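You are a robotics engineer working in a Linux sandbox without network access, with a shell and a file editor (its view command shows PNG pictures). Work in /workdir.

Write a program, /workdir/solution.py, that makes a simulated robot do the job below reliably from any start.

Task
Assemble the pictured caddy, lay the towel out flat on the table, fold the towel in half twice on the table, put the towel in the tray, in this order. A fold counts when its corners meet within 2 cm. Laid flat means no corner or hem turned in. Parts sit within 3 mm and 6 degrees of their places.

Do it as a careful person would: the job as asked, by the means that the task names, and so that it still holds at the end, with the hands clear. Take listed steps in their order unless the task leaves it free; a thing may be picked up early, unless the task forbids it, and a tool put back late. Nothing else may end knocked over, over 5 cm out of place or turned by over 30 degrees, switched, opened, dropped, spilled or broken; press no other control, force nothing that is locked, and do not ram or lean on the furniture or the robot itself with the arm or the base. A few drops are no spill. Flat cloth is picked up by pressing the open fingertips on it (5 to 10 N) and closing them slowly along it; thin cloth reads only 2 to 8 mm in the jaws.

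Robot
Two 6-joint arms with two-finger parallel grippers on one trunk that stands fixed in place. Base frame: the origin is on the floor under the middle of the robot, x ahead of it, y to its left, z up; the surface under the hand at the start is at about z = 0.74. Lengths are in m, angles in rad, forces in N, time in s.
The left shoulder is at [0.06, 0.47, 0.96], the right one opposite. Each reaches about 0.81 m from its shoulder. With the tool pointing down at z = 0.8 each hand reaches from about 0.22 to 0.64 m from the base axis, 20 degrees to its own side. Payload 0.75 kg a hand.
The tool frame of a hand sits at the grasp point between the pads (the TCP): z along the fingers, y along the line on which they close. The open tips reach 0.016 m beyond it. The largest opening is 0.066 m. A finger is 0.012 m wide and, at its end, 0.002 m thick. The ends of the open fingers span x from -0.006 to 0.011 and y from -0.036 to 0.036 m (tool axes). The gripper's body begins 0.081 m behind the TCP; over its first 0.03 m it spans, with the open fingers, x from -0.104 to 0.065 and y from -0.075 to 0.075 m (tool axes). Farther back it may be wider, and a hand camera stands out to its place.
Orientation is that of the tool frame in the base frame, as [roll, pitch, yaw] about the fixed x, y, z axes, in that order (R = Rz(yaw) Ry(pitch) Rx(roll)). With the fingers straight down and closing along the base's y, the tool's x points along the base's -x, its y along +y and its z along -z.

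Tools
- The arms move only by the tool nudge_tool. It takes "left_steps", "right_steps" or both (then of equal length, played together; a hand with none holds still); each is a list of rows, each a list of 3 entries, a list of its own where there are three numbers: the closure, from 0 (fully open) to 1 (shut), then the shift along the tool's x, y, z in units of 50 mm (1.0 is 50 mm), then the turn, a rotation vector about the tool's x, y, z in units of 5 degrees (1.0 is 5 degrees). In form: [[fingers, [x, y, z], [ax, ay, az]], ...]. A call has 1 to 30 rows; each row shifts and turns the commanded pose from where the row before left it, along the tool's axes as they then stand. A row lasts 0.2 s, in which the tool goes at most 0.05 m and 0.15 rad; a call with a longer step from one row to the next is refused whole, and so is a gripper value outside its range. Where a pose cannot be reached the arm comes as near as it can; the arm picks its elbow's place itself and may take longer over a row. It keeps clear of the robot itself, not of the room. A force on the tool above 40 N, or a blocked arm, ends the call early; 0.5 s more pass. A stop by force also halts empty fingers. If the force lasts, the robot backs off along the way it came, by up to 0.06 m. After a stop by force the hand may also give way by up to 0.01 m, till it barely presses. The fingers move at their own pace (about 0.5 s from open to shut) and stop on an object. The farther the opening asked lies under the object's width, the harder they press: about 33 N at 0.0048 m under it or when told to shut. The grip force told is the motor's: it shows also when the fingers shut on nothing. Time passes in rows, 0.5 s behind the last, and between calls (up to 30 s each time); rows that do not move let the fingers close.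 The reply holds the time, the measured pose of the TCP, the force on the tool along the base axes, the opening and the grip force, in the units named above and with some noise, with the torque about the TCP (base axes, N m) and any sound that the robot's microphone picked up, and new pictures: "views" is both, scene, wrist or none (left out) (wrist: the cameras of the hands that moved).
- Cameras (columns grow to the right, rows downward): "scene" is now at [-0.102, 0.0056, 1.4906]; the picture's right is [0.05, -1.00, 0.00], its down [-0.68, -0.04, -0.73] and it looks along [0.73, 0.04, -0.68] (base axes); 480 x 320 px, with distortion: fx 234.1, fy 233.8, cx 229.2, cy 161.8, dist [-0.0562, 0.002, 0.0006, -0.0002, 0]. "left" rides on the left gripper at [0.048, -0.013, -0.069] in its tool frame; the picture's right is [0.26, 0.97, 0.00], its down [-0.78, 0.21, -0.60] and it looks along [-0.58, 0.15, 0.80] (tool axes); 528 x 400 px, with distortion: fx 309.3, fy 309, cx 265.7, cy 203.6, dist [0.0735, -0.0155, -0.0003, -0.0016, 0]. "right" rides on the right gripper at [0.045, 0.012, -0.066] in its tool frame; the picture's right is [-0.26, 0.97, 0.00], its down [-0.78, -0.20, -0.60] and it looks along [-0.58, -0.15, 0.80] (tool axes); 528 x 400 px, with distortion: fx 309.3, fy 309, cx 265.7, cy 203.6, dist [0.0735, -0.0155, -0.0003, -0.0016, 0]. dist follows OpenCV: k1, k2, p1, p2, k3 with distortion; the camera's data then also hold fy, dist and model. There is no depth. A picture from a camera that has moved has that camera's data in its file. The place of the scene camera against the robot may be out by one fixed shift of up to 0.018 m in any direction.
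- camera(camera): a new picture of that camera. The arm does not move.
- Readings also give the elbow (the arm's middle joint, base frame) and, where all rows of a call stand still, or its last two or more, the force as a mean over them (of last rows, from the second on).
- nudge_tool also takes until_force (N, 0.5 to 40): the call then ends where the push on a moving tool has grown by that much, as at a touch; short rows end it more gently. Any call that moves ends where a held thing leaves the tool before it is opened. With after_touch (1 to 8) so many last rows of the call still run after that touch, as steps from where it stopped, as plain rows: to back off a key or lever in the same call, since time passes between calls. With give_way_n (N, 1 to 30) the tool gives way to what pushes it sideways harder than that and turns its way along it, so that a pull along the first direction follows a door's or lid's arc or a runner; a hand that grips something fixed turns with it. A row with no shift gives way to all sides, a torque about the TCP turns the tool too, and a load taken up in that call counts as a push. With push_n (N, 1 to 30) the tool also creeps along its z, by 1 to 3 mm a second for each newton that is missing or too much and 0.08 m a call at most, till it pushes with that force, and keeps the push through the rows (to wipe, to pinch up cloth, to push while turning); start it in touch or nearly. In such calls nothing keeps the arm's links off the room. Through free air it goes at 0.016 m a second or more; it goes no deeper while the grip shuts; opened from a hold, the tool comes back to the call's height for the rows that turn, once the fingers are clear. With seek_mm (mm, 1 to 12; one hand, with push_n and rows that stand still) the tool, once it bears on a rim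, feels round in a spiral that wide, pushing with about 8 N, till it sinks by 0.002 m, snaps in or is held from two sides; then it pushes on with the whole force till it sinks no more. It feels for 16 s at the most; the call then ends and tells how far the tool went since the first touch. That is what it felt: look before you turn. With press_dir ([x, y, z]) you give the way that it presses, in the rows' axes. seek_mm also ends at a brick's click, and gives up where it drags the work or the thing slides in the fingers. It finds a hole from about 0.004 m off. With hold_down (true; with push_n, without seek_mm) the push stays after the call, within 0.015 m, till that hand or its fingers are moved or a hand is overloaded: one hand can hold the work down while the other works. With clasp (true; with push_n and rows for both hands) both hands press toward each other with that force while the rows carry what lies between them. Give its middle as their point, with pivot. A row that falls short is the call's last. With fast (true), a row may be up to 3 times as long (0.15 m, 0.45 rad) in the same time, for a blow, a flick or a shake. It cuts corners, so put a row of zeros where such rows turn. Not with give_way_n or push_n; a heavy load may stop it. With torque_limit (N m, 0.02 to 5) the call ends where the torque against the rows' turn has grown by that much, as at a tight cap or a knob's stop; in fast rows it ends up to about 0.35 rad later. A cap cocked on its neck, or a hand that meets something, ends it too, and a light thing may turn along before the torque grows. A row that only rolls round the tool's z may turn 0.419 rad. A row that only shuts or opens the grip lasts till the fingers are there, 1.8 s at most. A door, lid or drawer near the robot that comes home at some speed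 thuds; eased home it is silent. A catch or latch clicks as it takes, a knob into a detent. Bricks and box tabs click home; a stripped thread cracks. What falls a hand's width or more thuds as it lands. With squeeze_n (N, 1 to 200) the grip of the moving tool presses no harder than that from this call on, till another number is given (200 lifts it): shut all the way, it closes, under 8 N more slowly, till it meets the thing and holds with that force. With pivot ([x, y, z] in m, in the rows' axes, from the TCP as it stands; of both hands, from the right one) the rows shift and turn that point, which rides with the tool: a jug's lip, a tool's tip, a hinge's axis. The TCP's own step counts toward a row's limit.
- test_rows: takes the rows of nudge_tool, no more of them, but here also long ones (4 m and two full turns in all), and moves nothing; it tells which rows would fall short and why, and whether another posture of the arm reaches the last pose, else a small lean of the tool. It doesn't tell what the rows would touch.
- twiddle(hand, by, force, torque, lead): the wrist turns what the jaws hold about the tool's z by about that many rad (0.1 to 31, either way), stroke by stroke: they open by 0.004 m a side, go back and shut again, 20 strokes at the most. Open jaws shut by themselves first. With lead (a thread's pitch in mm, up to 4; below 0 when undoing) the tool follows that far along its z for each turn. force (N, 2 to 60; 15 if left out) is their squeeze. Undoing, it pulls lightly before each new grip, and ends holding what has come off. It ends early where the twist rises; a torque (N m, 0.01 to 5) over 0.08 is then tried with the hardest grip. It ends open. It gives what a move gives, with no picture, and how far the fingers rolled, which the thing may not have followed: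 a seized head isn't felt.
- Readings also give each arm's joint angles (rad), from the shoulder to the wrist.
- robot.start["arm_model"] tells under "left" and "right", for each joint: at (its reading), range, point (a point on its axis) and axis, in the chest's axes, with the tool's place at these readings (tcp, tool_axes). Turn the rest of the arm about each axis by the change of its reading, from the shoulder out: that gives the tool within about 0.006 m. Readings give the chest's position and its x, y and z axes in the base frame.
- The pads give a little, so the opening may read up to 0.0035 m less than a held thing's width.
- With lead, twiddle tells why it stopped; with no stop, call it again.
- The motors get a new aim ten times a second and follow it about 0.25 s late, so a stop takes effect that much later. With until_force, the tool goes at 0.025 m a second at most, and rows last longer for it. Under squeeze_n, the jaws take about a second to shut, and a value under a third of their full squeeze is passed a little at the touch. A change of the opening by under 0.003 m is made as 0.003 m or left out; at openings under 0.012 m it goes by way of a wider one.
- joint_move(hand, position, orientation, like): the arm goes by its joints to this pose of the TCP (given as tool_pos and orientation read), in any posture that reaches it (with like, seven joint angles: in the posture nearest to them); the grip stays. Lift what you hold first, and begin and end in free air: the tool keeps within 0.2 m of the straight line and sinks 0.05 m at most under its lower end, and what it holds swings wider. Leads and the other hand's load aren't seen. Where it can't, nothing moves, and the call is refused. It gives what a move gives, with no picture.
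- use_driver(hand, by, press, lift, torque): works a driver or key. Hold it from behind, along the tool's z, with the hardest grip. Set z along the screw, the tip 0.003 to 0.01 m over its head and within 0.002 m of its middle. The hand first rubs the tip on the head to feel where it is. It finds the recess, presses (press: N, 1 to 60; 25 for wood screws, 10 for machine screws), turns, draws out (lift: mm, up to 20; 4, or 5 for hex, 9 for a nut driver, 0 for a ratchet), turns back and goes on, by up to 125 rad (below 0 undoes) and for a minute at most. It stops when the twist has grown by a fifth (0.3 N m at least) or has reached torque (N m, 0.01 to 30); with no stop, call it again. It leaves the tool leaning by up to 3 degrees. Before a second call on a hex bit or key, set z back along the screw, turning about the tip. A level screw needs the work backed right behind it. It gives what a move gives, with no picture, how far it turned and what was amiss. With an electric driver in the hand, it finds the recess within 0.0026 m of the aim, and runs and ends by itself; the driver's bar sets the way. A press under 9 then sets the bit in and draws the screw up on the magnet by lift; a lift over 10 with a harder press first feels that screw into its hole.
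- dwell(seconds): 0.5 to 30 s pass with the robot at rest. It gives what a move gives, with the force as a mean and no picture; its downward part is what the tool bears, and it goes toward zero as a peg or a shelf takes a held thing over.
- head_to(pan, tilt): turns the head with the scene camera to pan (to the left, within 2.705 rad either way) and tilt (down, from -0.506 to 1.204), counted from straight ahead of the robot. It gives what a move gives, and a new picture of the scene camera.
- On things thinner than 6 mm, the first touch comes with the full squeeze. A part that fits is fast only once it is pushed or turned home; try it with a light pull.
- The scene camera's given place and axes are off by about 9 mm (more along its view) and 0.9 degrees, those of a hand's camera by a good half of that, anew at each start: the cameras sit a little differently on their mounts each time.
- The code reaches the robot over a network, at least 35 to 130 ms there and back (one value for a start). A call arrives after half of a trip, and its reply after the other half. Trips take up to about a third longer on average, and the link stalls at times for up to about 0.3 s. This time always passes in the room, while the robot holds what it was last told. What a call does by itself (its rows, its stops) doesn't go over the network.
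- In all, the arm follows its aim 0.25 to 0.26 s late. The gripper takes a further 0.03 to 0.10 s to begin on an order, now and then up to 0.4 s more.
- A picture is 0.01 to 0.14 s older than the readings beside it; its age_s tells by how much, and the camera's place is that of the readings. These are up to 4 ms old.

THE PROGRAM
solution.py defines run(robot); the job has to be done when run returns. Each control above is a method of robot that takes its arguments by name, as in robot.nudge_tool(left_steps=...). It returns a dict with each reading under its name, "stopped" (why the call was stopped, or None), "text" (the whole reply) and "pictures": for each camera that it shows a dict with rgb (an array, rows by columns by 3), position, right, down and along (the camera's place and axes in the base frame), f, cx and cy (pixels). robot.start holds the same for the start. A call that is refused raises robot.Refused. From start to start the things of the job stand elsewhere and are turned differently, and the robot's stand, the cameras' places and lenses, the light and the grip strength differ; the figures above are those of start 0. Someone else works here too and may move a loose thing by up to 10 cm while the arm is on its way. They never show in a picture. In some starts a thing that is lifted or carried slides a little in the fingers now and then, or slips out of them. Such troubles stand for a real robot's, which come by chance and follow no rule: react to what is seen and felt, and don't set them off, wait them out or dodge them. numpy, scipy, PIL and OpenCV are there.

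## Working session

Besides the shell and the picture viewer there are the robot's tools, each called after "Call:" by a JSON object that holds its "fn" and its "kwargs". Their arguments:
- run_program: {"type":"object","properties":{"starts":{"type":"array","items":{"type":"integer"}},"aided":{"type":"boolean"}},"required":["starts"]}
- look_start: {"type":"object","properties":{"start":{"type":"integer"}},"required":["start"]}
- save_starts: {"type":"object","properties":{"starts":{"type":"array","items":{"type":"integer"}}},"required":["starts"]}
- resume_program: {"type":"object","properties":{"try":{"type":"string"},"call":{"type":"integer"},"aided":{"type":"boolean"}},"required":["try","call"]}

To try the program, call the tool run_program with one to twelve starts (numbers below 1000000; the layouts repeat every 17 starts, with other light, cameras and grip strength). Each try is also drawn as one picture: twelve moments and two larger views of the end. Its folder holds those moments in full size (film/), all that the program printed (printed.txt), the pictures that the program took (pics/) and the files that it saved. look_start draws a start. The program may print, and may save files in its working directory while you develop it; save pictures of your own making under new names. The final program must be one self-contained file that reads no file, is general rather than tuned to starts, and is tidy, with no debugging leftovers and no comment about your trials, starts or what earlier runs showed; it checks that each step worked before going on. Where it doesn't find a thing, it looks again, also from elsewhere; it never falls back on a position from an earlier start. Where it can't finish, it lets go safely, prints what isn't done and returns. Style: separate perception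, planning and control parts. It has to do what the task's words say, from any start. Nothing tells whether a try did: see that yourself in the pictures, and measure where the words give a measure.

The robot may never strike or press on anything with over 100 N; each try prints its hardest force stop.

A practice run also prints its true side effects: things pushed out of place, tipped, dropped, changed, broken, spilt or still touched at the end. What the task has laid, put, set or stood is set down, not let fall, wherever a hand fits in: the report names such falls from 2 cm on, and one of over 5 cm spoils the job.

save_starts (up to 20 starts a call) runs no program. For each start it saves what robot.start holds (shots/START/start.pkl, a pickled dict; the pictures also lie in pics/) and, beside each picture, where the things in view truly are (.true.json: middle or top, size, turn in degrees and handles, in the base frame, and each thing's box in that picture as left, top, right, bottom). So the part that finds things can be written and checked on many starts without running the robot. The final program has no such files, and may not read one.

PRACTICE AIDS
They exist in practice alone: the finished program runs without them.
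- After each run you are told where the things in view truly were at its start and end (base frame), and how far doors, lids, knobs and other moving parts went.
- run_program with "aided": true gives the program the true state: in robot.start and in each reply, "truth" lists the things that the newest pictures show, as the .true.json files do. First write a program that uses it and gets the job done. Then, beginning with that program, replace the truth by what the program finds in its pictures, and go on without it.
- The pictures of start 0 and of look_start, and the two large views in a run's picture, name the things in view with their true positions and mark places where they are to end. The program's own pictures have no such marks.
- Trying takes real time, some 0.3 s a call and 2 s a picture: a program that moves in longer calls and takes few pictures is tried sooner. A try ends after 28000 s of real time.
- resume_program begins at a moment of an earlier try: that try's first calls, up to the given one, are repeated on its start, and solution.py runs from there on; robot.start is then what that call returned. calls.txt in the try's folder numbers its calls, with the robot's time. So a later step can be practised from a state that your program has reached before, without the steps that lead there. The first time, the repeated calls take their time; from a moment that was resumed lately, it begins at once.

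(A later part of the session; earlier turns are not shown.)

Call:
{"fn": "run_program", "kwargs": {"starts": [0,1,2,3,4,6,8,10,15,16,22,26], "aided": true}}

```text
start 0: the program ran to its end; ended at 663 s after 293 calls; force stops 1, the hardest at 44 N; side effects: none; picture: runs/051_start0/film.png
truly, at the start (base frame, m): sink caddy middle [0.32, -0.445, 0.751], turned -92.0 degrees; soap grid middle [0.445, -0.431, 0.758], turned -84.0 degrees; brush cup middle [0.457, -0.567, 0.773], turned 96.0 degrees; olive soap middle [0.575, -0.41, 0.76], turned -93.0 degrees; pot brush middle [0.642, -0.639, 0.756], turned 52.0 degrees; towel middle [0.507, 0.237, 0.761], its own corners [[0.552, 0.225, 0.741], [0.433, 0.115, 0.752], [0.53, 0.194, 0.797], [0.53, 0.418, 0.741]], 25% lying open; table top [0.645, -0.41, 0.74], turned 90.0 degrees; towel tray top [0.474, -0.194, 0.744], turned -96.0 degrees; tray middle [0.474, -0.194, 0.754], turned -96.0 degrees; yellow soap board middle [0.496, -0.469, 0.744], turned -84.0 degrees
truly, at the end (base frame, m): sink caddy middle [0.32, -0.445, 0.751], turned -92.0 degrees; soap grid middle [0.445, -0.431, 0.758], turned -84.0 degrees; brush cup middle [0.457, -0.567, 0.773], turned 96.0 degrees; olive soap middle [0.575, -0.41, 0.76], turned -93.0 degrees; pot brush middle [0.642, -0.639, 0.756], turned 52.0 degrees; towel middle [0.457, -0.176, 0.754], its own corners [[0.593, -0.121, 0.745], [0.37, -0.208, 0.746], [0.585, -0.128, 0.757], [0.595, -0.129, 0.755]], 25% lying open; table top [0.645, -0.41, 0.74], turned 90.0 degrees; towel tray top [0.474, -0.194, 0.744], turned -96.0 degrees

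start 1: the program ran to its end; ended at 1129 s after 504 calls; force stops 3, the hardest at 40 N; side effects: tea towel is still touched; picture: runs/051_start1/film.png
truly, at the start (base frame, m): sink caddy middle [0.382, -0.482, 0.751], turned 73.0 degrees; soap grid middle [0.548, -0.432, 0.758], turned -6.0 degrees; brush cup middle [0.506, -0.5, 0.773], turned -93.0 degrees; olive soap middle [0.642, -0.377, 0.76], turned 99.0 degrees; pot brush middle [0.578, -0.516, 0.79], turned 177.0 degrees; towel middle [0.515, 0.301, 0.762], its own corners [[0.542, 0.238, 0.745], [0.424, 0.237, 0.741], [0.56, 0.283, 0.781], [0.676, 0.394, 0.741]], 25% lying open; table top [0.695, -0.36, 0.74], turned 90.0 degrees; towel tray top [0.542, -0.145, 0.744], turned -77.0 degrees; tray middle [0.542, -0.145, 0.754], turned -77.0 degrees; yellow soap board middle [0.556, -0.445, 0.744], turned -93.0 degrees
truly, at the end (base frame, m): sink caddy middle [0.382, -0.482, 0.751], turned 73.0 degrees; soap grid middle [0.548, -0.432, 0.758], turned -6.0 degrees; brush cup middle [0.506, -0.5, 0.773], turned -93.0 degrees; olive soap middle [0.642, -0.377, 0.76], turned 99.0 degrees; pot brush middle [0.578, -0.516, 0.79], turned 177.0 degrees; towel middle [0.341, 0.271, 0.953], its own corners [[0.387, 0.511, 0.813], [0.331, 0.47, 1.122], [0.332, 0.056, 1.113], [0.358, 0.045, 0.801]], 12% lying open; table top [0.695, -0.36, 0.74], turned 90.0 degrees; towel tray top [0.542, -0.145, 0.744], turned -77.0 degrees
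EXC RuntimeError('time limit')

start 2: the program ran to its end; ended at 1047 s after 426 calls; force stops 1, the hardest at 41 N; side effects: tea towel is still touched; picture: runs/051_start2/film.png
truly, at the start (base frame, m): sink caddy middle [0.326, -0.555, 0.751], turned 109.0 degrees; soap grid middle [0.405, -0.396, 0.754], turned 16.0 degrees; brush cup middle [0.578, -0.541, 0.773], turned -121.0 degrees; olive soap middle [0.581, -0.392, 0.76], turned -74.0 degrees; pot brush middle [0.642, -0.472, 0.776], turned -90.0 degrees; towel middle [0.513, 0.254, 0.763], its own corners [[0.561, 0.186, 0.749], [0.472, 0.136, 0.742], [0.566, 0.244, 0.769], [0.57, 0.442, 0.741]], 24% lying open; table top [0.645, -0.41, 0.74], turned 90.0 degrees; towel tray top [0.425, -0.187, 0.744], turned -89.0 degrees; tray middle [0.425, -0.187, 0.754], turned -89.0 degrees; yellow soap board middle [0.505, -0.465, 0.744], turned -90.0 degrees
truly, at the end (base frame, m): sink caddy middle [0.326, -0.555, 0.751], turned 109.0 degrees; soap grid middle [0.405, -0.396, 0.754], turned 16.0 degrees; brush cup middle [0.578, -0.541, 0.773], turned -121.0 degrees; olive soap middle [0.581, -0.392, 0.76], turned -74.0 degrees; pot brush middle [0.642, -0.472, 0.776], turned -90.0 degrees; towel middle [0.536, 0.241, 0.755], its own corners [[0.467, 0.263, 0.742], [0.48, 0.257, 0.741], [0.466, 0.233, 0.741], [0.48, 0.22, 0.741]], 17% lying open; table top [0.645, -0.41, 0.74], turned 90.0 degrees; towel tray top [0.425, -0.187, 0.744], turned -89.0 degrees; tray middle [0.425, -0.187, 0.754], turned -89.0 degrees
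EXC RuntimeError('time limit')

start 3: the program ran to its end; ended at 715 s after 305 calls; force stops 2, the hardest at 40 N; side effects: none; picture: runs/051_start3/film.png
truly, at the start (base frame, m): sink caddy middle [0.319, -0.424, 0.751], turned -62.0 degrees; soap grid middle [0.44, -0.306, 0.758], turned 89.0 degrees; brush cup middle [0.454, -0.474, 0.77], turned -71.0 degrees; olive soap middle [0.566, -0.333, 0.76], turned -179.0 degrees; pot brush middle [0.552, -0.405, 0.79], turned 113.0 degrees; towel middle [0.513, 0.357, 0.765], its own corners [[0.578, 0.318, 0.742], [0.455, 0.25, 0.769], [0.497, 0.309, 0.809], [0.583, 0.545, 0.741]], 24% lying open; table top [0.645, -0.31, 0.74], turned 90.0 degrees; towel tray top [0.469, -0.088, 0.744], turned -106.0 degrees; tray middle [0.469, -0.088, 0.754], turned -106.0 degrees; yellow soap board middle [0.505, -0.365, 0.744], turned -90.0 degrees
truly, at the end (base frame, m): sink caddy middle [0.319, -0.424, 0.751], turned -62.0 degrees; brush cup middle [0.454, -0.474, 0.77], turned -71.0 degrees; olive soap middle [0.566, -0.333, 0.76], turned -179.0 degrees; pot brush middle [0.552, -0.405, 0.79], turned 113.0 degrees; towel middle [0.469, -0.244, 0.758], its own corners [[0.562, -0.002, 0.783], [0.316, -0.126, 0.778], [0.364, -0.487, 0.763], [0.5, -0.375, 0.749]], 56% lying open; table top [0.645, -0.31, 0.74], turned 90.0 degrees; towel tray top [0.47, -0.097, 0.744], turned -105.0 degrees
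EXC Failure('the towel could not be laid flat')

start 4: the program ran to its end; ended at 1109 s after 464 calls; force stops 0; side effects: towel tray is still touched; tea towel is still touched; picture: runs/051_start4/film.png
truly, at the start (base frame, m): sink caddy middle [0.333, -0.363, 0.751], turned 102.0 degrees; soap grid middle [0.458, -0.322, 0.758], turned -90.0 degrees; brush cup middle [0.45, -0.456, 0.773], turned -23.0 degrees; olive soap middle [0.586, -0.308, 0.76], turned -123.0 degrees; pot brush middle [0.528, -0.546, 0.756], turned -11.0 degrees; towel middle [0.501, 0.383, 0.759], its own corners [[0.552, 0.311, 0.741], [0.409, 0.309, 0.741], [0.432, 0.451, 0.741], [0.635, 0.516, 0.741]], 30% lying open; table top [0.645, -0.31, 0.74], turned 90.0 degrees; towel tray top [0.431, -0.082, 0.744], turned -83.0 degrees; tray middle [0.431, -0.082, 0.754], turned -83.0 degrees
truly, at the end (base frame, m): sink caddy middle [0.333, -0.363, 0.751], turned 102.0 degrees; brush cup middle [0.45, -0.456, 0.773], turned -23.0 degrees; olive soap middle [0.586, -0.308, 0.76], turned -123.0 degrees; pot brush middle [0.528, -0.546, 0.756], turned -11.0 degrees; towel middle [0.504, 0.171, 0.846], its own corners [[0.324, 0.058, 0.741], [0.434, 0.203, 0.741], [0.587, 0.211, 1.098], [0.584, 0.261, 0.836]], 24% lying open; table top [0.645, -0.31, 0.74], turned 90.0 degrees; towel tray top [0.431, -0.082, 0.744], turned -83.0 degrees; tray middle [0.431, -0.082, 0.754], turned -83.0 degrees
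EXC RuntimeError('time limit')

start 6: the program ran to its end; ended at 1156 s after 491 calls; force stops 3, the hardest at 45 N; side effects: tea towel is still touched; picture: runs/051_start6/film.png
truly, at the start (base frame, m): sink caddy middle [0.317, -0.466, 0.751], turned -81.0 degrees; soap grid middle [0.451, -0.403, 0.758], turned 10.0 degrees; brush cup middle [0.429, -0.564, 0.773], turned -163.0 degrees; olive soap middle [0.596, -0.431, 0.76], turned -149.0 degrees; pot brush middle [0.595, -0.518, 0.79], turned -54.0 degrees; towel middle [0.482, 0.268, 0.76], its own corners [[0.519, 0.209, 0.76], [0.406, 0.174, 0.741], [0.479, 0.34, 0.772], [0.621, 0.394, 0.741]], 26% lying open; table top [0.645, -0.41, 0.74], turned 90.0 degrees; towel tray top [0.472, -0.21, 0.744], turned -91.0 degrees; tray middle [0.472, -0.21, 0.754], turned -91.0 degrees; yellow soap board middle [0.513, -0.478, 0.744], turned -92.0 degrees
truly, at the end (base frame, m): sink caddy middle [0.317, -0.466, 0.751], turned -81.0 degrees; soap grid middle [0.451, -0.403, 0.758], turned 10.0 degrees; brush cup middle [0.429, -0.564, 0.773], turned -163.0 degrees; olive soap middle [0.596, -0.431, 0.76], turned -149.0 degrees; pot brush middle [0.595, -0.518, 0.79], turned -54.0 degrees; towel middle [0.353, 0.174, 1.078], its own corners [[0.33, 0.204, 1.337], [0.305, 0.131, 1.092], [0.425, 0.163, 0.865], [0.383, 0.239, 0.915]], 9% lying open; table top [0.645, -0.41, 0.74], turned 90.0 degrees; towel tray top [0.472, -0.21, 0.744], turned -91.0 degrees
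EXC RuntimeError('time limit')

start 8: the program ran to its end; ended at 1083 s after 441 calls; force stops 2, the hardest at 47 N; side effects: tea towel is still touched; picture: runs/051_start8/film.png
truly, at the start (base frame, m): sink caddy middle [0.325, -0.493, 0.751], turned -61.0 degrees; soap grid middle [0.505, -0.4, 0.758], turned -91.0 degrees; brush cup middle [0.461, -0.481, 0.773], turned -91.0 degrees; olive soap middle [0.598, -0.413, 0.76], turned -176.0 degrees; pot brush middle [0.555, -0.483, 0.79], turned -91.0 degrees; towel middle [0.501, 0.326, 0.759], its own corners [[0.527, 0.235, 0.741], [0.399, 0.288, 0.774], [0.463, 0.361, 0.747], [0.683, 0.432, 0.741]], 28% lying open; table top [0.645, -0.36, 0.74], turned 90.0 degrees; towel tray top [0.476, -0.14, 0.744], turned -80.0 degrees; tray middle [0.476, -0.14, 0.754], turned -80.0 degrees; yellow soap board middle [0.509, -0.424, 0.744], turned -91.0 degrees
truly, at the end (base frame, m): sink caddy middle [0.325, -0.493, 0.751], turned -61.0 degrees; olive soap middle [0.598, -0.413, 0.76], turned -176.0 degrees; pot brush middle [0.555, -0.483, 0.79], turned -91.0 degrees; towel middle [0.417, 0.252, 0.743], its own corners [[0.516, 0.495, 0.741], [0.295, 0.459, 0.741], [0.315, 0.006, 0.755], [0.502, 0.056, 0.752]], 70% lying open; table top [0.645, -0.36, 0.74], turned 90.0 degrees; tray middle [0.476, -0.14, 0.754], turned -80.0 degrees
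EXC RuntimeError('time limit')

start 10: the program ran to its end; ended at 1116 s after 453 calls; force stops 2, the hardest at 47 N; side effects: none; picture: runs/051_start10/film.png
truly, at the start (base frame, m): sink caddy middle [0.361, -0.5, 0.751], turned -94.0 degrees; soap grid middle [0.534, -0.374, 0.758], turned -95.0 degrees; brush cup middle [0.526, -0.475, 0.773], turned -95.0 degrees; olive soap middle [0.652, -0.403, 0.76], turned -71.0 degrees; pot brush middle [0.596, -0.495, 0.79], turned 159.0 degrees; towel middle [0.462, 0.334, 0.762], its own corners [[0.503, 0.273, 0.765], [0.393, 0.239, 0.741], [0.53, 0.329, 0.795], [0.546, 0.431, 0.744]], 23% lying open; table top [0.695, -0.36, 0.74], turned 90.0 degrees; towel tray top [0.532, -0.178, 0.744], turned -91.0 degrees; tray middle [0.532, -0.178, 0.754], turned -91.0 degrees; yellow soap board middle [0.577, -0.421, 0.744], turned -95.0 degrees
truly, at the end (base frame, m): sink caddy middle [0.361, -0.5, 0.751], turned -94.0 degrees; soap grid middle [0.534, -0.374, 0.758], turned -95.0 degrees; brush cup middle [0.526, -0.475, 0.773], turned -95.0 degrees; olive soap middle [0.652, -0.403, 0.76], turned -71.0 degrees; pot brush middle [0.596, -0.495, 0.79], turned 159.0 degrees; towel middle [0.493, 0.26, 0.741], its own corners [[0.332, 0.016, 0.742], [0.657, 0.043, 0.749], [0.645, 0.504, 0.741], [0.318, 0.483, 0.751]], 99% lying open; table top [0.695, -0.36, 0.74], turned 90.0 degrees; towel tray top [0.532, -0.178, 0.744], turned -91.0 degrees
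EXC RuntimeError('time limit')

start 15: the program ran to its end; ended at 1082 s after 486 calls; force stops 13, the hardest at 48 N; side effects: tea towel is still touched; picture: runs/051_start15/film.png
truly, at the start (base frame, m): sink caddy middle [0.328, -0.628, 0.751], turned -84.0 degrees; soap grid middle [0.471, -0.533, 0.758], turned -93.0 degrees; brush cup middle [0.521, -0.626, 0.773], turned 86.0 degrees; olive soap middle [0.569, -0.514, 0.76], turned 24.0 degrees; pot brush middle [0.597, -0.631, 0.79], turned 121.0 degrees; towel middle [0.404, 0.172, 0.762], its own corners [[0.449, 0.093, 0.744], [0.325, 0.09, 0.741], [0.436, 0.14, 0.768], [0.531, 0.296, 0.741]], 24% lying open; table top [0.645, -0.51, 0.74], turned 90.0 degrees; towel tray top [0.503, -0.298, 0.744], turned -98.0 degrees; tray middle [0.503, -0.298, 0.754], turned -98.0 degrees; yellow soap board middle [0.516, -0.579, 0.744], turned -93.0 degrees
truly, at the end (base frame, m): sink caddy middle [0.328, -0.628, 0.751], turned -84.0 degrees; soap grid middle [0.471, -0.533, 0.758], turned -93.0 degrees; towel middle [0.445, 0.128, 0.743], its own corners [[0.582, 0.377, 0.741], [0.292, 0.333, 0.755], [0.31, -0.108, 0.77], [0.598, -0.076, 0.76]], 94% lying open; table top [0.645, -0.51, 0.74], turned 90.0 degrees; tray middle [0.503, -0.298, 0.754], turned -98.0 degrees
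EXC RuntimeError('time limit')

start 16: the program ran to its end; ended at 1127 s after 472 calls; force stops 1, the hardest at 46 N; side effects: tea towel is still touched; picture: runs/051_start16/film.png
truly, at the start (base frame, m): sink caddy middle [0.383, -0.537, 0.751], turned -97.0 degrees; soap grid middle [0.535, -0.481, 0.758], turned 36.0 degrees; brush cup middle [0.552, -0.614, 0.773], turned 35.0 degrees; olive soap middle [0.654, -0.515, 0.759], turned -35.0 degrees; pot brush middle [0.64, -0.608, 0.79], turned -25.0 degrees; towel middle [0.478, 0.214, 0.762], its own corners [[0.519, 0.147, 0.741], [0.429, 0.088, 0.747], [0.497, 0.245, 0.784], [0.517, 0.39, 0.741]], 24% lying open; table top [0.695, -0.46, 0.74], turned 90.0 degrees; towel tray top [0.498, -0.268, 0.744], turned -97.0 degrees; tray middle [0.498, -0.268, 0.754], turned -97.0 degrees; yellow soap board middle [0.56, -0.532, 0.744], turned -84.0 degrees
truly, at the end (base frame, m): sink caddy middle [0.383, -0.537, 0.751], turned -97.0 degrees; soap grid middle [0.535, -0.481, 0.758], turned 36.0 degrees; brush cup middle [0.552, -0.614, 0.773], turned 35.0 degrees; towel middle [0.54, 0.098, 0.755], its own corners [[0.359, 0.022, 0.746], [0.548, -0.143, 0.823], [0.386, 0.186, 0.741], [0.542, 0.342, 0.741]], 52% lying open; towel tray top [0.498, -0.268, 0.744], turned -97.0 degrees; tray middle [0.498, -0.268, 0.754], turned -97.0 degrees; caddy leaflet middle [0.84, -0.344, 0.873], turned -81.0 degrees; yellow soap board middle [0.56, -0.532, 0.744], turned -84.0 degrees
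EXC RuntimeError('time limit')

start 22: the program ran to its end; ended at 1071 s after 422 calls; force stops 1, the hardest at 40 N; side effects: tea towel is still touched; picture: runs/051_start22/film.png
truly, at the start (base frame, m): sink caddy middle [0.362, -0.569, 0.751], turned -94.0 degrees; soap grid middle [0.485, -0.484, 0.758], turned 105.0 degrees; brush cup middle [0.55, -0.6, 0.773], turned 82.0 degrees; olive soap middle [0.629, -0.461, 0.76], turned -120.0 degrees; pot brush middle [0.632, -0.548, 0.79], turned 50.0 degrees; towel middle [0.499, 0.232, 0.764], its own corners [[0.541, 0.146, 0.744], [0.433, 0.125, 0.773], [0.521, 0.174, 0.797], [0.569, 0.411, 0.741]], 23% lying open; table top [0.695, -0.46, 0.74], turned 90.0 degrees; towel tray top [0.54, -0.256, 0.744], turned -100.0 degrees; tray middle [0.54, -0.256, 0.754], turned -100.0 degrees
truly, at the end (base frame, m): sink caddy middle [0.362, -0.569, 0.751], turned -94.0 degrees; soap grid middle [0.485, -0.484, 0.758], turned 105.0 degrees; brush cup middle [0.55, -0.6, 0.773], turned 82.0 degrees; olive soap middle [0.629, -0.461, 0.76], turned -120.0 degrees; towel middle [0.517, 0.112, 0.758], its own corners [[0.467, 0.343, 0.75], [0.349, 0.245, 0.756], [0.586, -0.126, 0.771], [0.504, -0.025, 0.784]], 51% lying open; table top [0.695, -0.46, 0.74], turned 90.0 degrees; towel tray top [0.54, -0.256, 0.744], turned -100.0 degrees; tray middle [0.54, -0.256, 0.754], turned -100.0 degrees; caddy leaflet middle [0.869, -0.342, 0.873], turned -91.0 degrees; yellow soap board middle [0.56, -0.527, 0.744], turned -80.0 degrees
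EXC RuntimeError('time limit')

start 26: the program ran to its end; ended at 522 s after 227 calls; force stops 3, the hardest at 47 N; side effects: none; picture: runs/051_start26/film.png
truly, at the start (base frame, m): sink caddy middle [0.329, -0.448, 0.751], turned -96.0 degrees; soap grid middle [0.435, -0.399, 0.758], turned -9.0 degrees; brush cup middle [0.477, -0.5, 0.773], turned -177.0 degrees; olive soap middle [0.592, -0.353, 0.76], turned 151.0 degrees; pot brush middle [0.684, -0.427, 0.756], turned 66.0 degrees; towel middle [0.465, 0.296, 0.76], its own corners [[0.483, 0.225, 0.741], [0.348, 0.272, 0.744], [0.39, 0.323, 0.762], [0.62, 0.427, 0.741]], 27% lying open; table top [0.645, -0.36, 0.74], turned 90.0 degrees; towel tray top [0.454, -0.139, 0.744], turned -78.0 degrees; tray middle [0.454, -0.139, 0.754], turned -78.0 degrees
truly, at the end (base frame, m): sink caddy middle [0.329, -0.448, 0.751], turned -96.0 degrees; soap grid middle [0.435, -0.399, 0.758], turned -9.0 degrees; brush cup middle [0.477, -0.5, 0.773], turned -177.0 degrees; olive soap middle [0.592, -0.353, 0.76], turned 151.0 degrees; pot brush middle [0.684, -0.427, 0.756], turned 66.0 degrees; towel middle [0.436, -0.148, 0.753], its own corners [[0.519, -0.006, 0.755], [0.551, -0.04, 0.745], [0.547, -0.053, 0.753], [0.384, -0.174, 0.745]], 29% lying open; table top [0.645, -0.36, 0.74], turned 90.0 degrees; towel tray top [0.454, -0.139, 0.744], turned -78.0 degrees
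```

Call:
{"fn": "run_program", "kwargs": {"starts": [5,7,9,11,12,13,14,17,19,20,21,27], "aided": true}}

```text
start 5: the program ran to its end; ended at 558 s after 191 calls; force stops 0; side effects: none; picture: runs/052_start5/film.png
truly, at the start (base frame, m): sink caddy middle [0.362, -0.569, 0.751], turned -94.0 degrees; soap grid middle [0.485, -0.484, 0.758], turned 105.0 degrees; brush cup middle [0.55, -0.6, 0.773], turned 82.0 degrees; olive soap middle [0.629, -0.461, 0.76], turned -120.0 degrees; pot brush middle [0.632, -0.548, 0.79], turned 50.0 degrees; towel middle [0.499, 0.232, 0.764], its own corners [[0.541, 0.146, 0.744], [0.433, 0.125, 0.773], [0.521, 0.174, 0.797], [0.569, 0.411, 0.741]], 23% lying open; table top [0.695, -0.46, 0.74], turned 90.0 degrees; towel tray top [0.54, -0.256, 0.744], turned -100.0 degrees
truly, at the end (base frame, m): sink caddy middle [0.365, -0.57, 0.751], turned -95.0 degrees; soap grid middle [0.368, -0.537, 0.764], turned -95.0 degrees; brush cup middle [0.361, -0.618, 0.779], turned 49.0 degrees; olive soap middle [0.366, -0.536, 0.786], turned 85.0 degrees; pot brush middle [0.361, -0.619, 0.8], turned 22.0 degrees; towel middle [0.499, 0.232, 0.764], its own corners [[0.541, 0.146, 0.744], [0.433, 0.125, 0.773], [0.521, 0.174, 0.797], [0.569, 0.411, 0.741]], 23% lying open; table top [0.695, -0.46, 0.74], turned 90.0 degrees; towel tray top [0.54, -0.256, 0.744], turned -100.0 degrees

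start 7: the program ran to its end; ended at 253 s after 80 calls; force stops 0; side effects: none; picture: runs/052_start7/film.png
truly, at the start (base frame, m): sink caddy middle [0.379, -0.559, 0.751], turned -87.0 degrees; soap grid middle [0.501, -0.402, 0.758], turned -77.0 degrees; brush cup middle [0.481, -0.574, 0.77], turned -91.0 degrees; olive soap middle [0.652, -0.455, 0.759], turned -107.0 degrees; pot brush middle [0.503, -0.492, 0.79], turned -51.0 degrees; towel middle [0.525, 0.265, 0.759], its own corners [[0.573, 0.225, 0.742], [0.458, 0.17, 0.741], [0.546, 0.24, 0.786], [0.646, 0.442, 0.741]], 28% lying open; table top [0.695, -0.41, 0.74], turned 90.0 degrees; towel tray top [0.518, -0.202, 0.744], turned -93.0 degrees; yellow soap board middle [0.555, -0.465, 0.744], turned -90.0 degrees; tray middle [0.518, -0.202, 0.754], turned -93.0 degrees
truly, at the end (base frame, m): sink caddy middle [0.38, -0.559, 0.751], turned -88.0 degrees; soap grid middle [0.379, -0.526, 0.764], turned -88.0 degrees; brush cup middle [0.383, -0.607, 0.779], turned -24.0 degrees; olive soap middle [0.378, -0.524, 0.786], turned -87.0 degrees; pot brush middle [0.382, -0.606, 0.8], turned -75.0 degrees; towel middle [0.525, 0.265, 0.759], its own corners [[0.573, 0.225, 0.742], [0.458, 0.17, 0.741], [0.546, 0.24, 0.786], [0.646, 0.442, 0.741]], 28% lying open; table top [0.695, -0.41, 0.74], turned 90.0 degrees; towel tray top [0.518, -0.202, 0.744], turned -93.0 degrees

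start 9: the program ran to its end; ended at 380 s after 126 calls; force stops 0; side effects: none; picture: runs/052_start9/film.png
truly, at the start (base frame, m): sink caddy middle [0.329, -0.448, 0.751], turned -96.0 degrees; soap grid middle [0.435, -0.399, 0.758], turned -9.0 degrees; brush cup middle [0.477, -0.501, 0.773], turned -177.0 degrees; olive soap middle [0.591, -0.353, 0.76], turned 151.0 degrees; pot brush middle [0.684, -0.427, 0.756], turned 66.0 degrees; towel middle [0.465, 0.296, 0.76], its own corners [[0.483, 0.225, 0.741], [0.348, 0.272, 0.744], [0.39, 0.323, 0.762], [0.62, 0.426, 0.741]], 27% lying open; table top [0.645, -0.36, 0.74], turned 90.0 degrees; towel tray top [0.454, -0.139, 0.744], turned -78.0 degrees; tray middle [0.454, -0.139, 0.754], turned -78.0 degrees; yellow soap board middle [0.504, -0.422, 0.744], turned -95.0 degrees
truly, at the end (base frame, m): sink caddy middle [0.33, -0.446, 0.751], turned -96.0 degrees; soap grid middle [0.334, -0.411, 0.764], turned 84.0 degrees; brush cup middle [0.325, -0.493, 0.779], turned 175.0 degrees; olive soap middle [0.333, -0.411, 0.786], turned -97.0 degrees; pot brush middle [0.324, -0.494, 0.8], turned -18.0 degrees; towel middle [0.465, 0.296, 0.76], its own corners [[0.483, 0.225, 0.741], [0.348, 0.272, 0.744], [0.39, 0.323, 0.762], [0.62, 0.426, 0.741]], 27% lying open; table top [0.645, -0.36, 0.74], turned 90.0 degrees; towel tray top [0.454, -0.139, 0.744], turned -78.0 degrees

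start 11: the program ran to its end; ended at 299 s after 90 calls; force stops 0; side effects: none; picture: runs/052_start11/film.png
truly, at the start (base frame, m): sink caddy middle [0.33, -0.482, 0.751], turned -113.0 degrees; soap grid middle [0.493, -0.434, 0.758], turned 21.0 degrees; brush cup middle [0.445, -0.548, 0.773], turned 9.0 degrees; olive soap middle [0.601, -0.382, 0.759], turned -8.0 degrees; pot brush middle [0.686, -0.56, 0.756], turned -93.0 degrees; towel middle [0.452, 0.231, 0.76], its own corners [[0.522, 0.176, 0.754], [0.42, 0.11, 0.744], [0.375, 0.26, 0.76], [0.525, 0.378, 0.741]], 25% lying open; table top [0.645, -0.41, 0.74], turned 90.0 degrees; towel tray top [0.458, -0.19, 0.744], turned -88.0 degrees; tray middle [0.458, -0.19, 0.754], turned -88.0 degrees; yellow soap board middle [0.505, -0.465, 0.744], turned -90.0 degrees
truly, at the end (base frame, m): sink caddy middle [0.331, -0.481, 0.751], turned -112.0 degrees; soap grid middle [0.345, -0.449, 0.764], turned 68.0 degrees; brush cup middle [0.313, -0.527, 0.779], turned 11.0 degrees; olive soap middle [0.343, -0.449, 0.786], turned 68.0 degrees; pot brush middle [0.314, -0.525, 0.8], turned 30.0 degrees; towel middle [0.452, 0.231, 0.76], its own corners [[0.522, 0.176, 0.754], [0.42, 0.11, 0.744], [0.375, 0.26, 0.76], [0.525, 0.378, 0.741]], 25% lying open; table top [0.645, -0.41, 0.74], turned 90.0 degrees; towel tray top [0.458, -0.19, 0.744], turned -88.0 degrees

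start 12: the program ran to its end; ended at 521 s after 160 calls; force stops 0; side effects: none; picture: runs/052_start12/film.png
truly, at the start (base frame, m): sink caddy middle [0.31, -0.445, 0.751], turned 106.0 degrees; soap grid middle [0.542, -0.313, 0.758], turned -140.0 degrees; brush cup middle [0.491, -0.441, 0.773], turned -171.0 degrees; olive soap middle [0.423, -0.414, 0.76], turned -89.0 degrees; pot brush middle [0.691, -0.468, 0.757], turned 112.0 degrees; towel middle [0.478, 0.36, 0.762], its own corners [[0.542, 0.324, 0.748], [0.427, 0.221, 0.757], [0.478, 0.32, 0.797], [0.532, 0.548, 0.741]], 26% lying open; table top [0.645, -0.31, 0.74], turned 90.0 degrees; towel tray top [0.44, -0.119, 0.744], turned -91.0 degrees; tray middle [0.44, -0.119, 0.754], turned -91.0 degrees; yellow soap board middle [0.51, -0.368, 0.744], turned -89.0 degrees
truly, at the end (base frame, m): sink caddy middle [0.311, -0.444, 0.751], turned 106.0 degrees; soap grid middle [0.321, -0.477, 0.764], turned 106.0 degrees; brush cup middle [0.297, -0.398, 0.779], turned -166.0 degrees; olive soap middle [0.319, -0.476, 0.786], turned 106.0 degrees; pot brush middle [0.294, -0.396, 0.8], turned -28.0 degrees; towel middle [0.478, 0.36, 0.762], its own corners [[0.542, 0.324, 0.748], [0.427, 0.221, 0.757], [0.478, 0.32, 0.797], [0.532, 0.548, 0.741]], 26% lying open; table top [0.645, -0.31, 0.74], turned 90.0 degrees; towel tray top [0.44, -0.119, 0.744], turned -91.0 degrees

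start 13: the program ran to its end; ended at 421 s after 129 calls; force stops 0; side effects: none; picture: runs/052_start13/film.png
truly, at the start (base frame, m): sink caddy middle [0.332, -0.456, 0.751], turned -70.0 degrees; soap grid middle [0.473, -0.431, 0.758], turned 79.0 degrees; brush cup middle [0.527, -0.546, 0.773], turned -25.0 degrees; olive soap middle [0.582, -0.452, 0.76], turned 143.0 degrees; pot brush middle [0.685, -0.537, 0.756], turned 92.0 degrees; towel middle [0.449, 0.305, 0.763], its own corners [[0.489, 0.223, 0.758], [0.385, 0.201, 0.744], [0.417, 0.342, 0.776], [0.572, 0.448, 0.741]], 25% lying open; table top [0.645, -0.41, 0.74], turned 90.0 degrees; towel tray top [0.465, -0.216, 0.744], turned -93.0 degrees; tray middle [0.465, -0.216, 0.754], turned -93.0 degrees; yellow soap board middle [0.505, -0.465, 0.744], turned -90.0 degrees; caddy leaflet middle [0.771, -0.287, 0.873], turned -81.0 degrees
truly, at the end (base frame, m): sink caddy middle [0.332, -0.456, 0.751], turned -71.0 degrees; soap grid middle [0.322, -0.424, 0.764], turned -71.0 degrees; brush cup middle [0.347, -0.501, 0.779], turned -26.0 degrees; olive soap middle [0.319, -0.424, 0.786], turned 110.0 degrees; pot brush middle [0.345, -0.5, 0.8], turned -86.0 degrees; towel middle [0.449, 0.305, 0.763], its own corners [[0.489, 0.223, 0.758], [0.385, 0.201, 0.744], [0.417, 0.342, 0.776], [0.572, 0.448, 0.741]], 25% lying open; table top [0.645, -0.41, 0.74], turned 90.0 degrees; towel tray top [0.465, -0.216, 0.744], turned -93.0 degrees

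start 14: the program ran to its end; ended at 711 s after 215 calls; force stops 0; side effects: none; picture: runs/052_start14/film.png
truly, at the start (base frame, m): sink caddy middle [0.358, -0.392, 0.751], turned -94.0 degrees; soap grid middle [0.501, -0.366, 0.758], turned 76.0 degrees; brush cup middle [0.479, -0.52, 0.771], turned 132.0 degrees; olive soap middle [0.632, -0.34, 0.76], turned 146.0 degrees; pot brush middle [0.572, -0.473, 0.79], turned 18.0 degrees; towel middle [0.53, 0.299, 0.764], its own corners [[0.599, 0.265, 0.748], [0.493, 0.185, 0.741], [0.514, 0.313, 0.818], [0.562, 0.482, 0.741]], 23% lying open; table top [0.695, -0.36, 0.74], turned 90.0 degrees; towel tray top [0.566, -0.157, 0.744], turned -90.0 degrees; tray middle [0.566, -0.157, 0.754], turned -90.0 degrees; yellow soap board middle [0.555, -0.415, 0.744], turned -90.0 degrees
truly, at the end (base frame, m): sink caddy middle [0.359, -0.391, 0.751], turned -93.0 degrees; soap grid middle [0.361, -0.357, 0.764], turned 87.0 degrees; brush cup middle [0.356, -0.439, 0.779], turned -127.0 degrees; olive soap middle [0.361, -0.356, 0.786], turned -94.0 degrees; pot brush middle [0.353, -0.439, 0.8], turned 73.0 degrees; towel middle [0.53, 0.299, 0.764], its own corners [[0.599, 0.265, 0.748], [0.493, 0.185, 0.741], [0.514, 0.313, 0.818], [0.562, 0.482, 0.741]], 23% lying open; table top [0.695, -0.36, 0.74], turned 90.0 degrees; towel tray top [0.566, -0.157, 0.744], turned -90.0 degrees; yellow soap board middle [0.555, -0.415, 0.744], turned -90.0 degrees; tray middle [0.566, -0.157, 0.754], turned -90.0 degrees
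EXC RuntimeError('time limit')

start 17: the program ran to its end; ended at 346 s after 110 calls; force stops 0; side effects: none; picture: runs/052_start17/film.png
truly, at the start (base frame, m): sink caddy middle [0.32, -0.446, 0.751], turned -92.0 degrees; soap grid middle [0.445, -0.432, 0.758], turned -84.0 degrees; brush cup middle [0.457, -0.567, 0.773], turned 96.0 degrees; olive soap middle [0.575, -0.41, 0.76], turned -93.0 degrees; pot brush middle [0.642, -0.639, 0.756], turned 52.0 degrees; towel middle [0.507, 0.237, 0.761], its own corners [[0.552, 0.225, 0.741], [0.433, 0.115, 0.752], [0.53, 0.194, 0.797], [0.531, 0.417, 0.741]], 25% lying open; table top [0.645, -0.41, 0.74], turned 90.0 degrees; towel tray top [0.474, -0.195, 0.744], turned -96.0 degrees; tray middle [0.474, -0.195, 0.754], turned -96.0 degrees; yellow soap board middle [0.496, -0.47, 0.744], turned -84.0 degrees
truly, at the end (base frame, m): sink caddy middle [0.321, -0.444, 0.751], turned -91.0 degrees; soap grid middle [0.322, -0.409, 0.764], turned 89.0 degrees; brush cup middle [0.319, -0.492, 0.779], turned 115.0 degrees; olive soap middle [0.32, -0.409, 0.786], turned -92.0 degrees; pot brush middle [0.319, -0.491, 0.8], turned -163.0 degrees; towel middle [0.507, 0.237, 0.761], its own corners [[0.552, 0.225, 0.741], [0.433, 0.115, 0.752], [0.53, 0.194, 0.797], [0.531, 0.417, 0.741]], 25% lying open; table top [0.645, -0.41, 0.74], turned 90.0 degrees; towel tray top [0.474, -0.195, 0.744], turned -96.0 degrees

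start 19: the program ran to its end; ended at 399 s after 125 calls; force stops 0; side effects: none; picture: runs/052_start19/film.png
truly, at the start (base frame, m): sink caddy middle [0.326, -0.555, 0.751], turned 109.0 degrees; soap grid middle [0.404, -0.396, 0.754], turned 16.0 degrees; brush cup middle [0.578, -0.541, 0.773], turned -121.0 degrees; olive soap middle [0.581, -0.392, 0.76], turned -74.0 degrees; pot brush middle [0.642, -0.472, 0.776], turned -90.0 degrees; towel middle [0.514, 0.254, 0.763], its own corners [[0.561, 0.185, 0.749], [0.472, 0.135, 0.742], [0.566, 0.244, 0.769], [0.57, 0.442, 0.741]], 24% lying open; table top [0.645, -0.41, 0.74], turned 90.0 degrees; towel tray top [0.425, -0.188, 0.744], turned -90.0 degrees; tray middle [0.425, -0.188, 0.754], turned -90.0 degrees; yellow soap board middle [0.505, -0.465, 0.744], turned -90.0 degrees; caddy leaflet middle [0.794, -0.309, 0.873], turned -102.0 degrees
truly, at the end (base frame, m): sink caddy middle [0.327, -0.555, 0.751], turned 109.0 degrees; soap grid middle [0.339, -0.588, 0.764], turned -71.0 degrees; brush cup middle [0.311, -0.509, 0.779], turned -109.0 degrees; olive soap middle [0.337, -0.586, 0.786], turned -70.0 degrees; pot brush middle [0.311, -0.512, 0.8], turned 34.0 degrees; towel middle [0.514, 0.254, 0.763], its own corners [[0.561, 0.185, 0.749], [0.472, 0.135, 0.742], [0.566, 0.244, 0.769], [0.57, 0.442, 0.741]], 24% lying open; table top [0.645, -0.41, 0.74], turned 90.0 degrees; towel tray top [0.425, -0.188, 0.744], turned -90.0 degrees

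start 20: the program ran to its end; ended at 702 s after 200 calls; force stops 0; side effects: none; picture: runs/052_start20/film.png
truly, at the start (base frame, m): sink caddy middle [0.319, -0.424, 0.751], turned -62.0 degrees; soap grid middle [0.44, -0.306, 0.758], turned 89.0 degrees; brush cup middle [0.454, -0.474, 0.77], turned -71.0 degrees; olive soap middle [0.566, -0.333, 0.76], turned -179.0 degrees; pot brush middle [0.552, -0.405, 0.79], turned 113.0 degrees; towel middle [0.513, 0.357, 0.765], its own corners [[0.578, 0.318, 0.742], [0.455, 0.25, 0.769], [0.497, 0.309, 0.809], [0.583, 0.545, 0.741]], 24% lying open; table top [0.645, -0.31, 0.74], turned 90.0 degrees; towel tray top [0.469, -0.088, 0.744], turned -106.0 degrees; tray middle [0.469, -0.088, 0.754], turned -106.0 degrees; yellow soap board middle [0.505, -0.365, 0.744], turned -90.0 degrees
truly, at the end (base frame, m): sink caddy middle [0.319, -0.424, 0.751], turned -62.0 degrees; soap grid middle [0.304, -0.394, 0.764], turned -62.0 degrees; brush cup middle [0.343, -0.466, 0.779], turned 11.0 degrees; olive soap middle [0.301, -0.393, 0.786], turned 118.0 degrees; pot brush middle [0.552, -0.405, 0.79], turned 113.0 degrees; towel middle [0.513, 0.357, 0.765], its own corners [[0.578, 0.318, 0.742], [0.455, 0.25, 0.769], [0.497, 0.309, 0.809], [0.583, 0.545, 0.741]], 24% lying open; table top [0.645, -0.31, 0.74], turned 90.0 degrees; towel tray top [0.469, -0.088, 0.744], turned -106.0 degrees; yellow soap board middle [0.505, -0.365, 0.744], turned -90.0 degrees; tray middle [0.469, -0.088, 0.754], turned -106.0 degrees
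EXC RuntimeError('time limit')

start 21: the program ran to its end; ended at 459 s after 136 calls; force stops 0; side effects: none; picture: runs/052_start21/film.png
truly, at the start (base frame, m): sink caddy middle [0.333, -0.362, 0.751], turned 102.0 degrees; soap grid middle [0.458, -0.322, 0.758], turned -90.0 degrees; brush cup middle [0.45, -0.456, 0.773], turned -23.0 degrees; olive soap middle [0.586, -0.308, 0.76], turned -123.0 degrees; pot brush middle [0.528, -0.546, 0.756], turned -11.0 degrees; towel middle [0.501, 0.384, 0.759], its own corners [[0.552, 0.311, 0.741], [0.409, 0.309, 0.741], [0.432, 0.451, 0.741], [0.635, 0.516, 0.741]], 30% lying open; table top [0.645, -0.31, 0.74], turned 90.0 degrees; towel tray top [0.431, -0.082, 0.744], turned -83.0 degrees; tray middle [0.431, -0.082, 0.754], turned -83.0 degrees; yellow soap board middle [0.505, -0.365, 0.744], turned -90.0 degrees; caddy leaflet middle [0.753, -0.188, 0.873], turned -85.0 degrees
truly, at the end (base frame, m): sink caddy middle [0.333, -0.361, 0.751], turned 102.0 degrees; soap grid middle [0.34, -0.393, 0.764], turned -79.0 degrees; brush cup middle [0.324, -0.313, 0.779], turned 0.0 degrees; olive soap middle [0.339, -0.394, 0.786], turned -78.0 degrees; pot brush middle [0.323, -0.313, 0.8], turned 14.0 degrees; towel middle [0.501, 0.384, 0.759], its own corners [[0.552, 0.311, 0.741], [0.409, 0.309, 0.741], [0.432, 0.451, 0.741], [0.635, 0.516, 0.741]], 30% lying open; table top [0.645, -0.31, 0.74], turned 90.0 degrees; towel tray top [0.431, -0.082, 0.744], turned -83.0 degrees

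start 27: the program ran to its end; ended at 315 s after 108 calls; force stops 0; side effects: none; picture: runs/052_start27/film.png
truly, at the start (base frame, m): sink caddy middle [0.361, -0.5, 0.751], turned -94.0 degrees; soap grid middle [0.534, -0.375, 0.758], turned -95.0 degrees; brush cup middle [0.525, -0.475, 0.773], turned -95.0 degrees; olive soap middle [0.652, -0.403, 0.76], turned -71.0 degrees; pot brush middle [0.596, -0.495, 0.79], turned 159.0 degrees; towel middle [0.462, 0.333, 0.762], its own corners [[0.503, 0.273, 0.765], [0.394, 0.239, 0.741], [0.53, 0.329, 0.795], [0.546, 0.431, 0.744]], 23% lying open; table top [0.695, -0.36, 0.74], turned 90.0 degrees; towel tray top [0.532, -0.178, 0.744], turned -91.0 degrees; tray middle [0.532, -0.178, 0.754], turned -91.0 degrees
truly, at the end (base frame, m): sink caddy middle [0.361, -0.498, 0.751], turned -93.0 degrees; soap grid middle [0.364, -0.463, 0.764], turned 87.0 degrees; brush cup middle [0.359, -0.545, 0.779], turned -114.0 degrees; olive soap middle [0.363, -0.463, 0.786], turned 87.0 degrees; pot brush middle [0.358, -0.545, 0.8], turned 142.0 degrees; towel middle [0.462, 0.333, 0.762], its own corners [[0.503, 0.273, 0.765], [0.394, 0.239, 0.741], [0.53, 0.329, 0.795], [0.546, 0.431, 0.744]], 23% lying open; table top [0.695, -0.36, 0.74], turned 90.0 degrees; towel tray top [0.532, -0.178, 0.744], turned -91.0 degrees
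```

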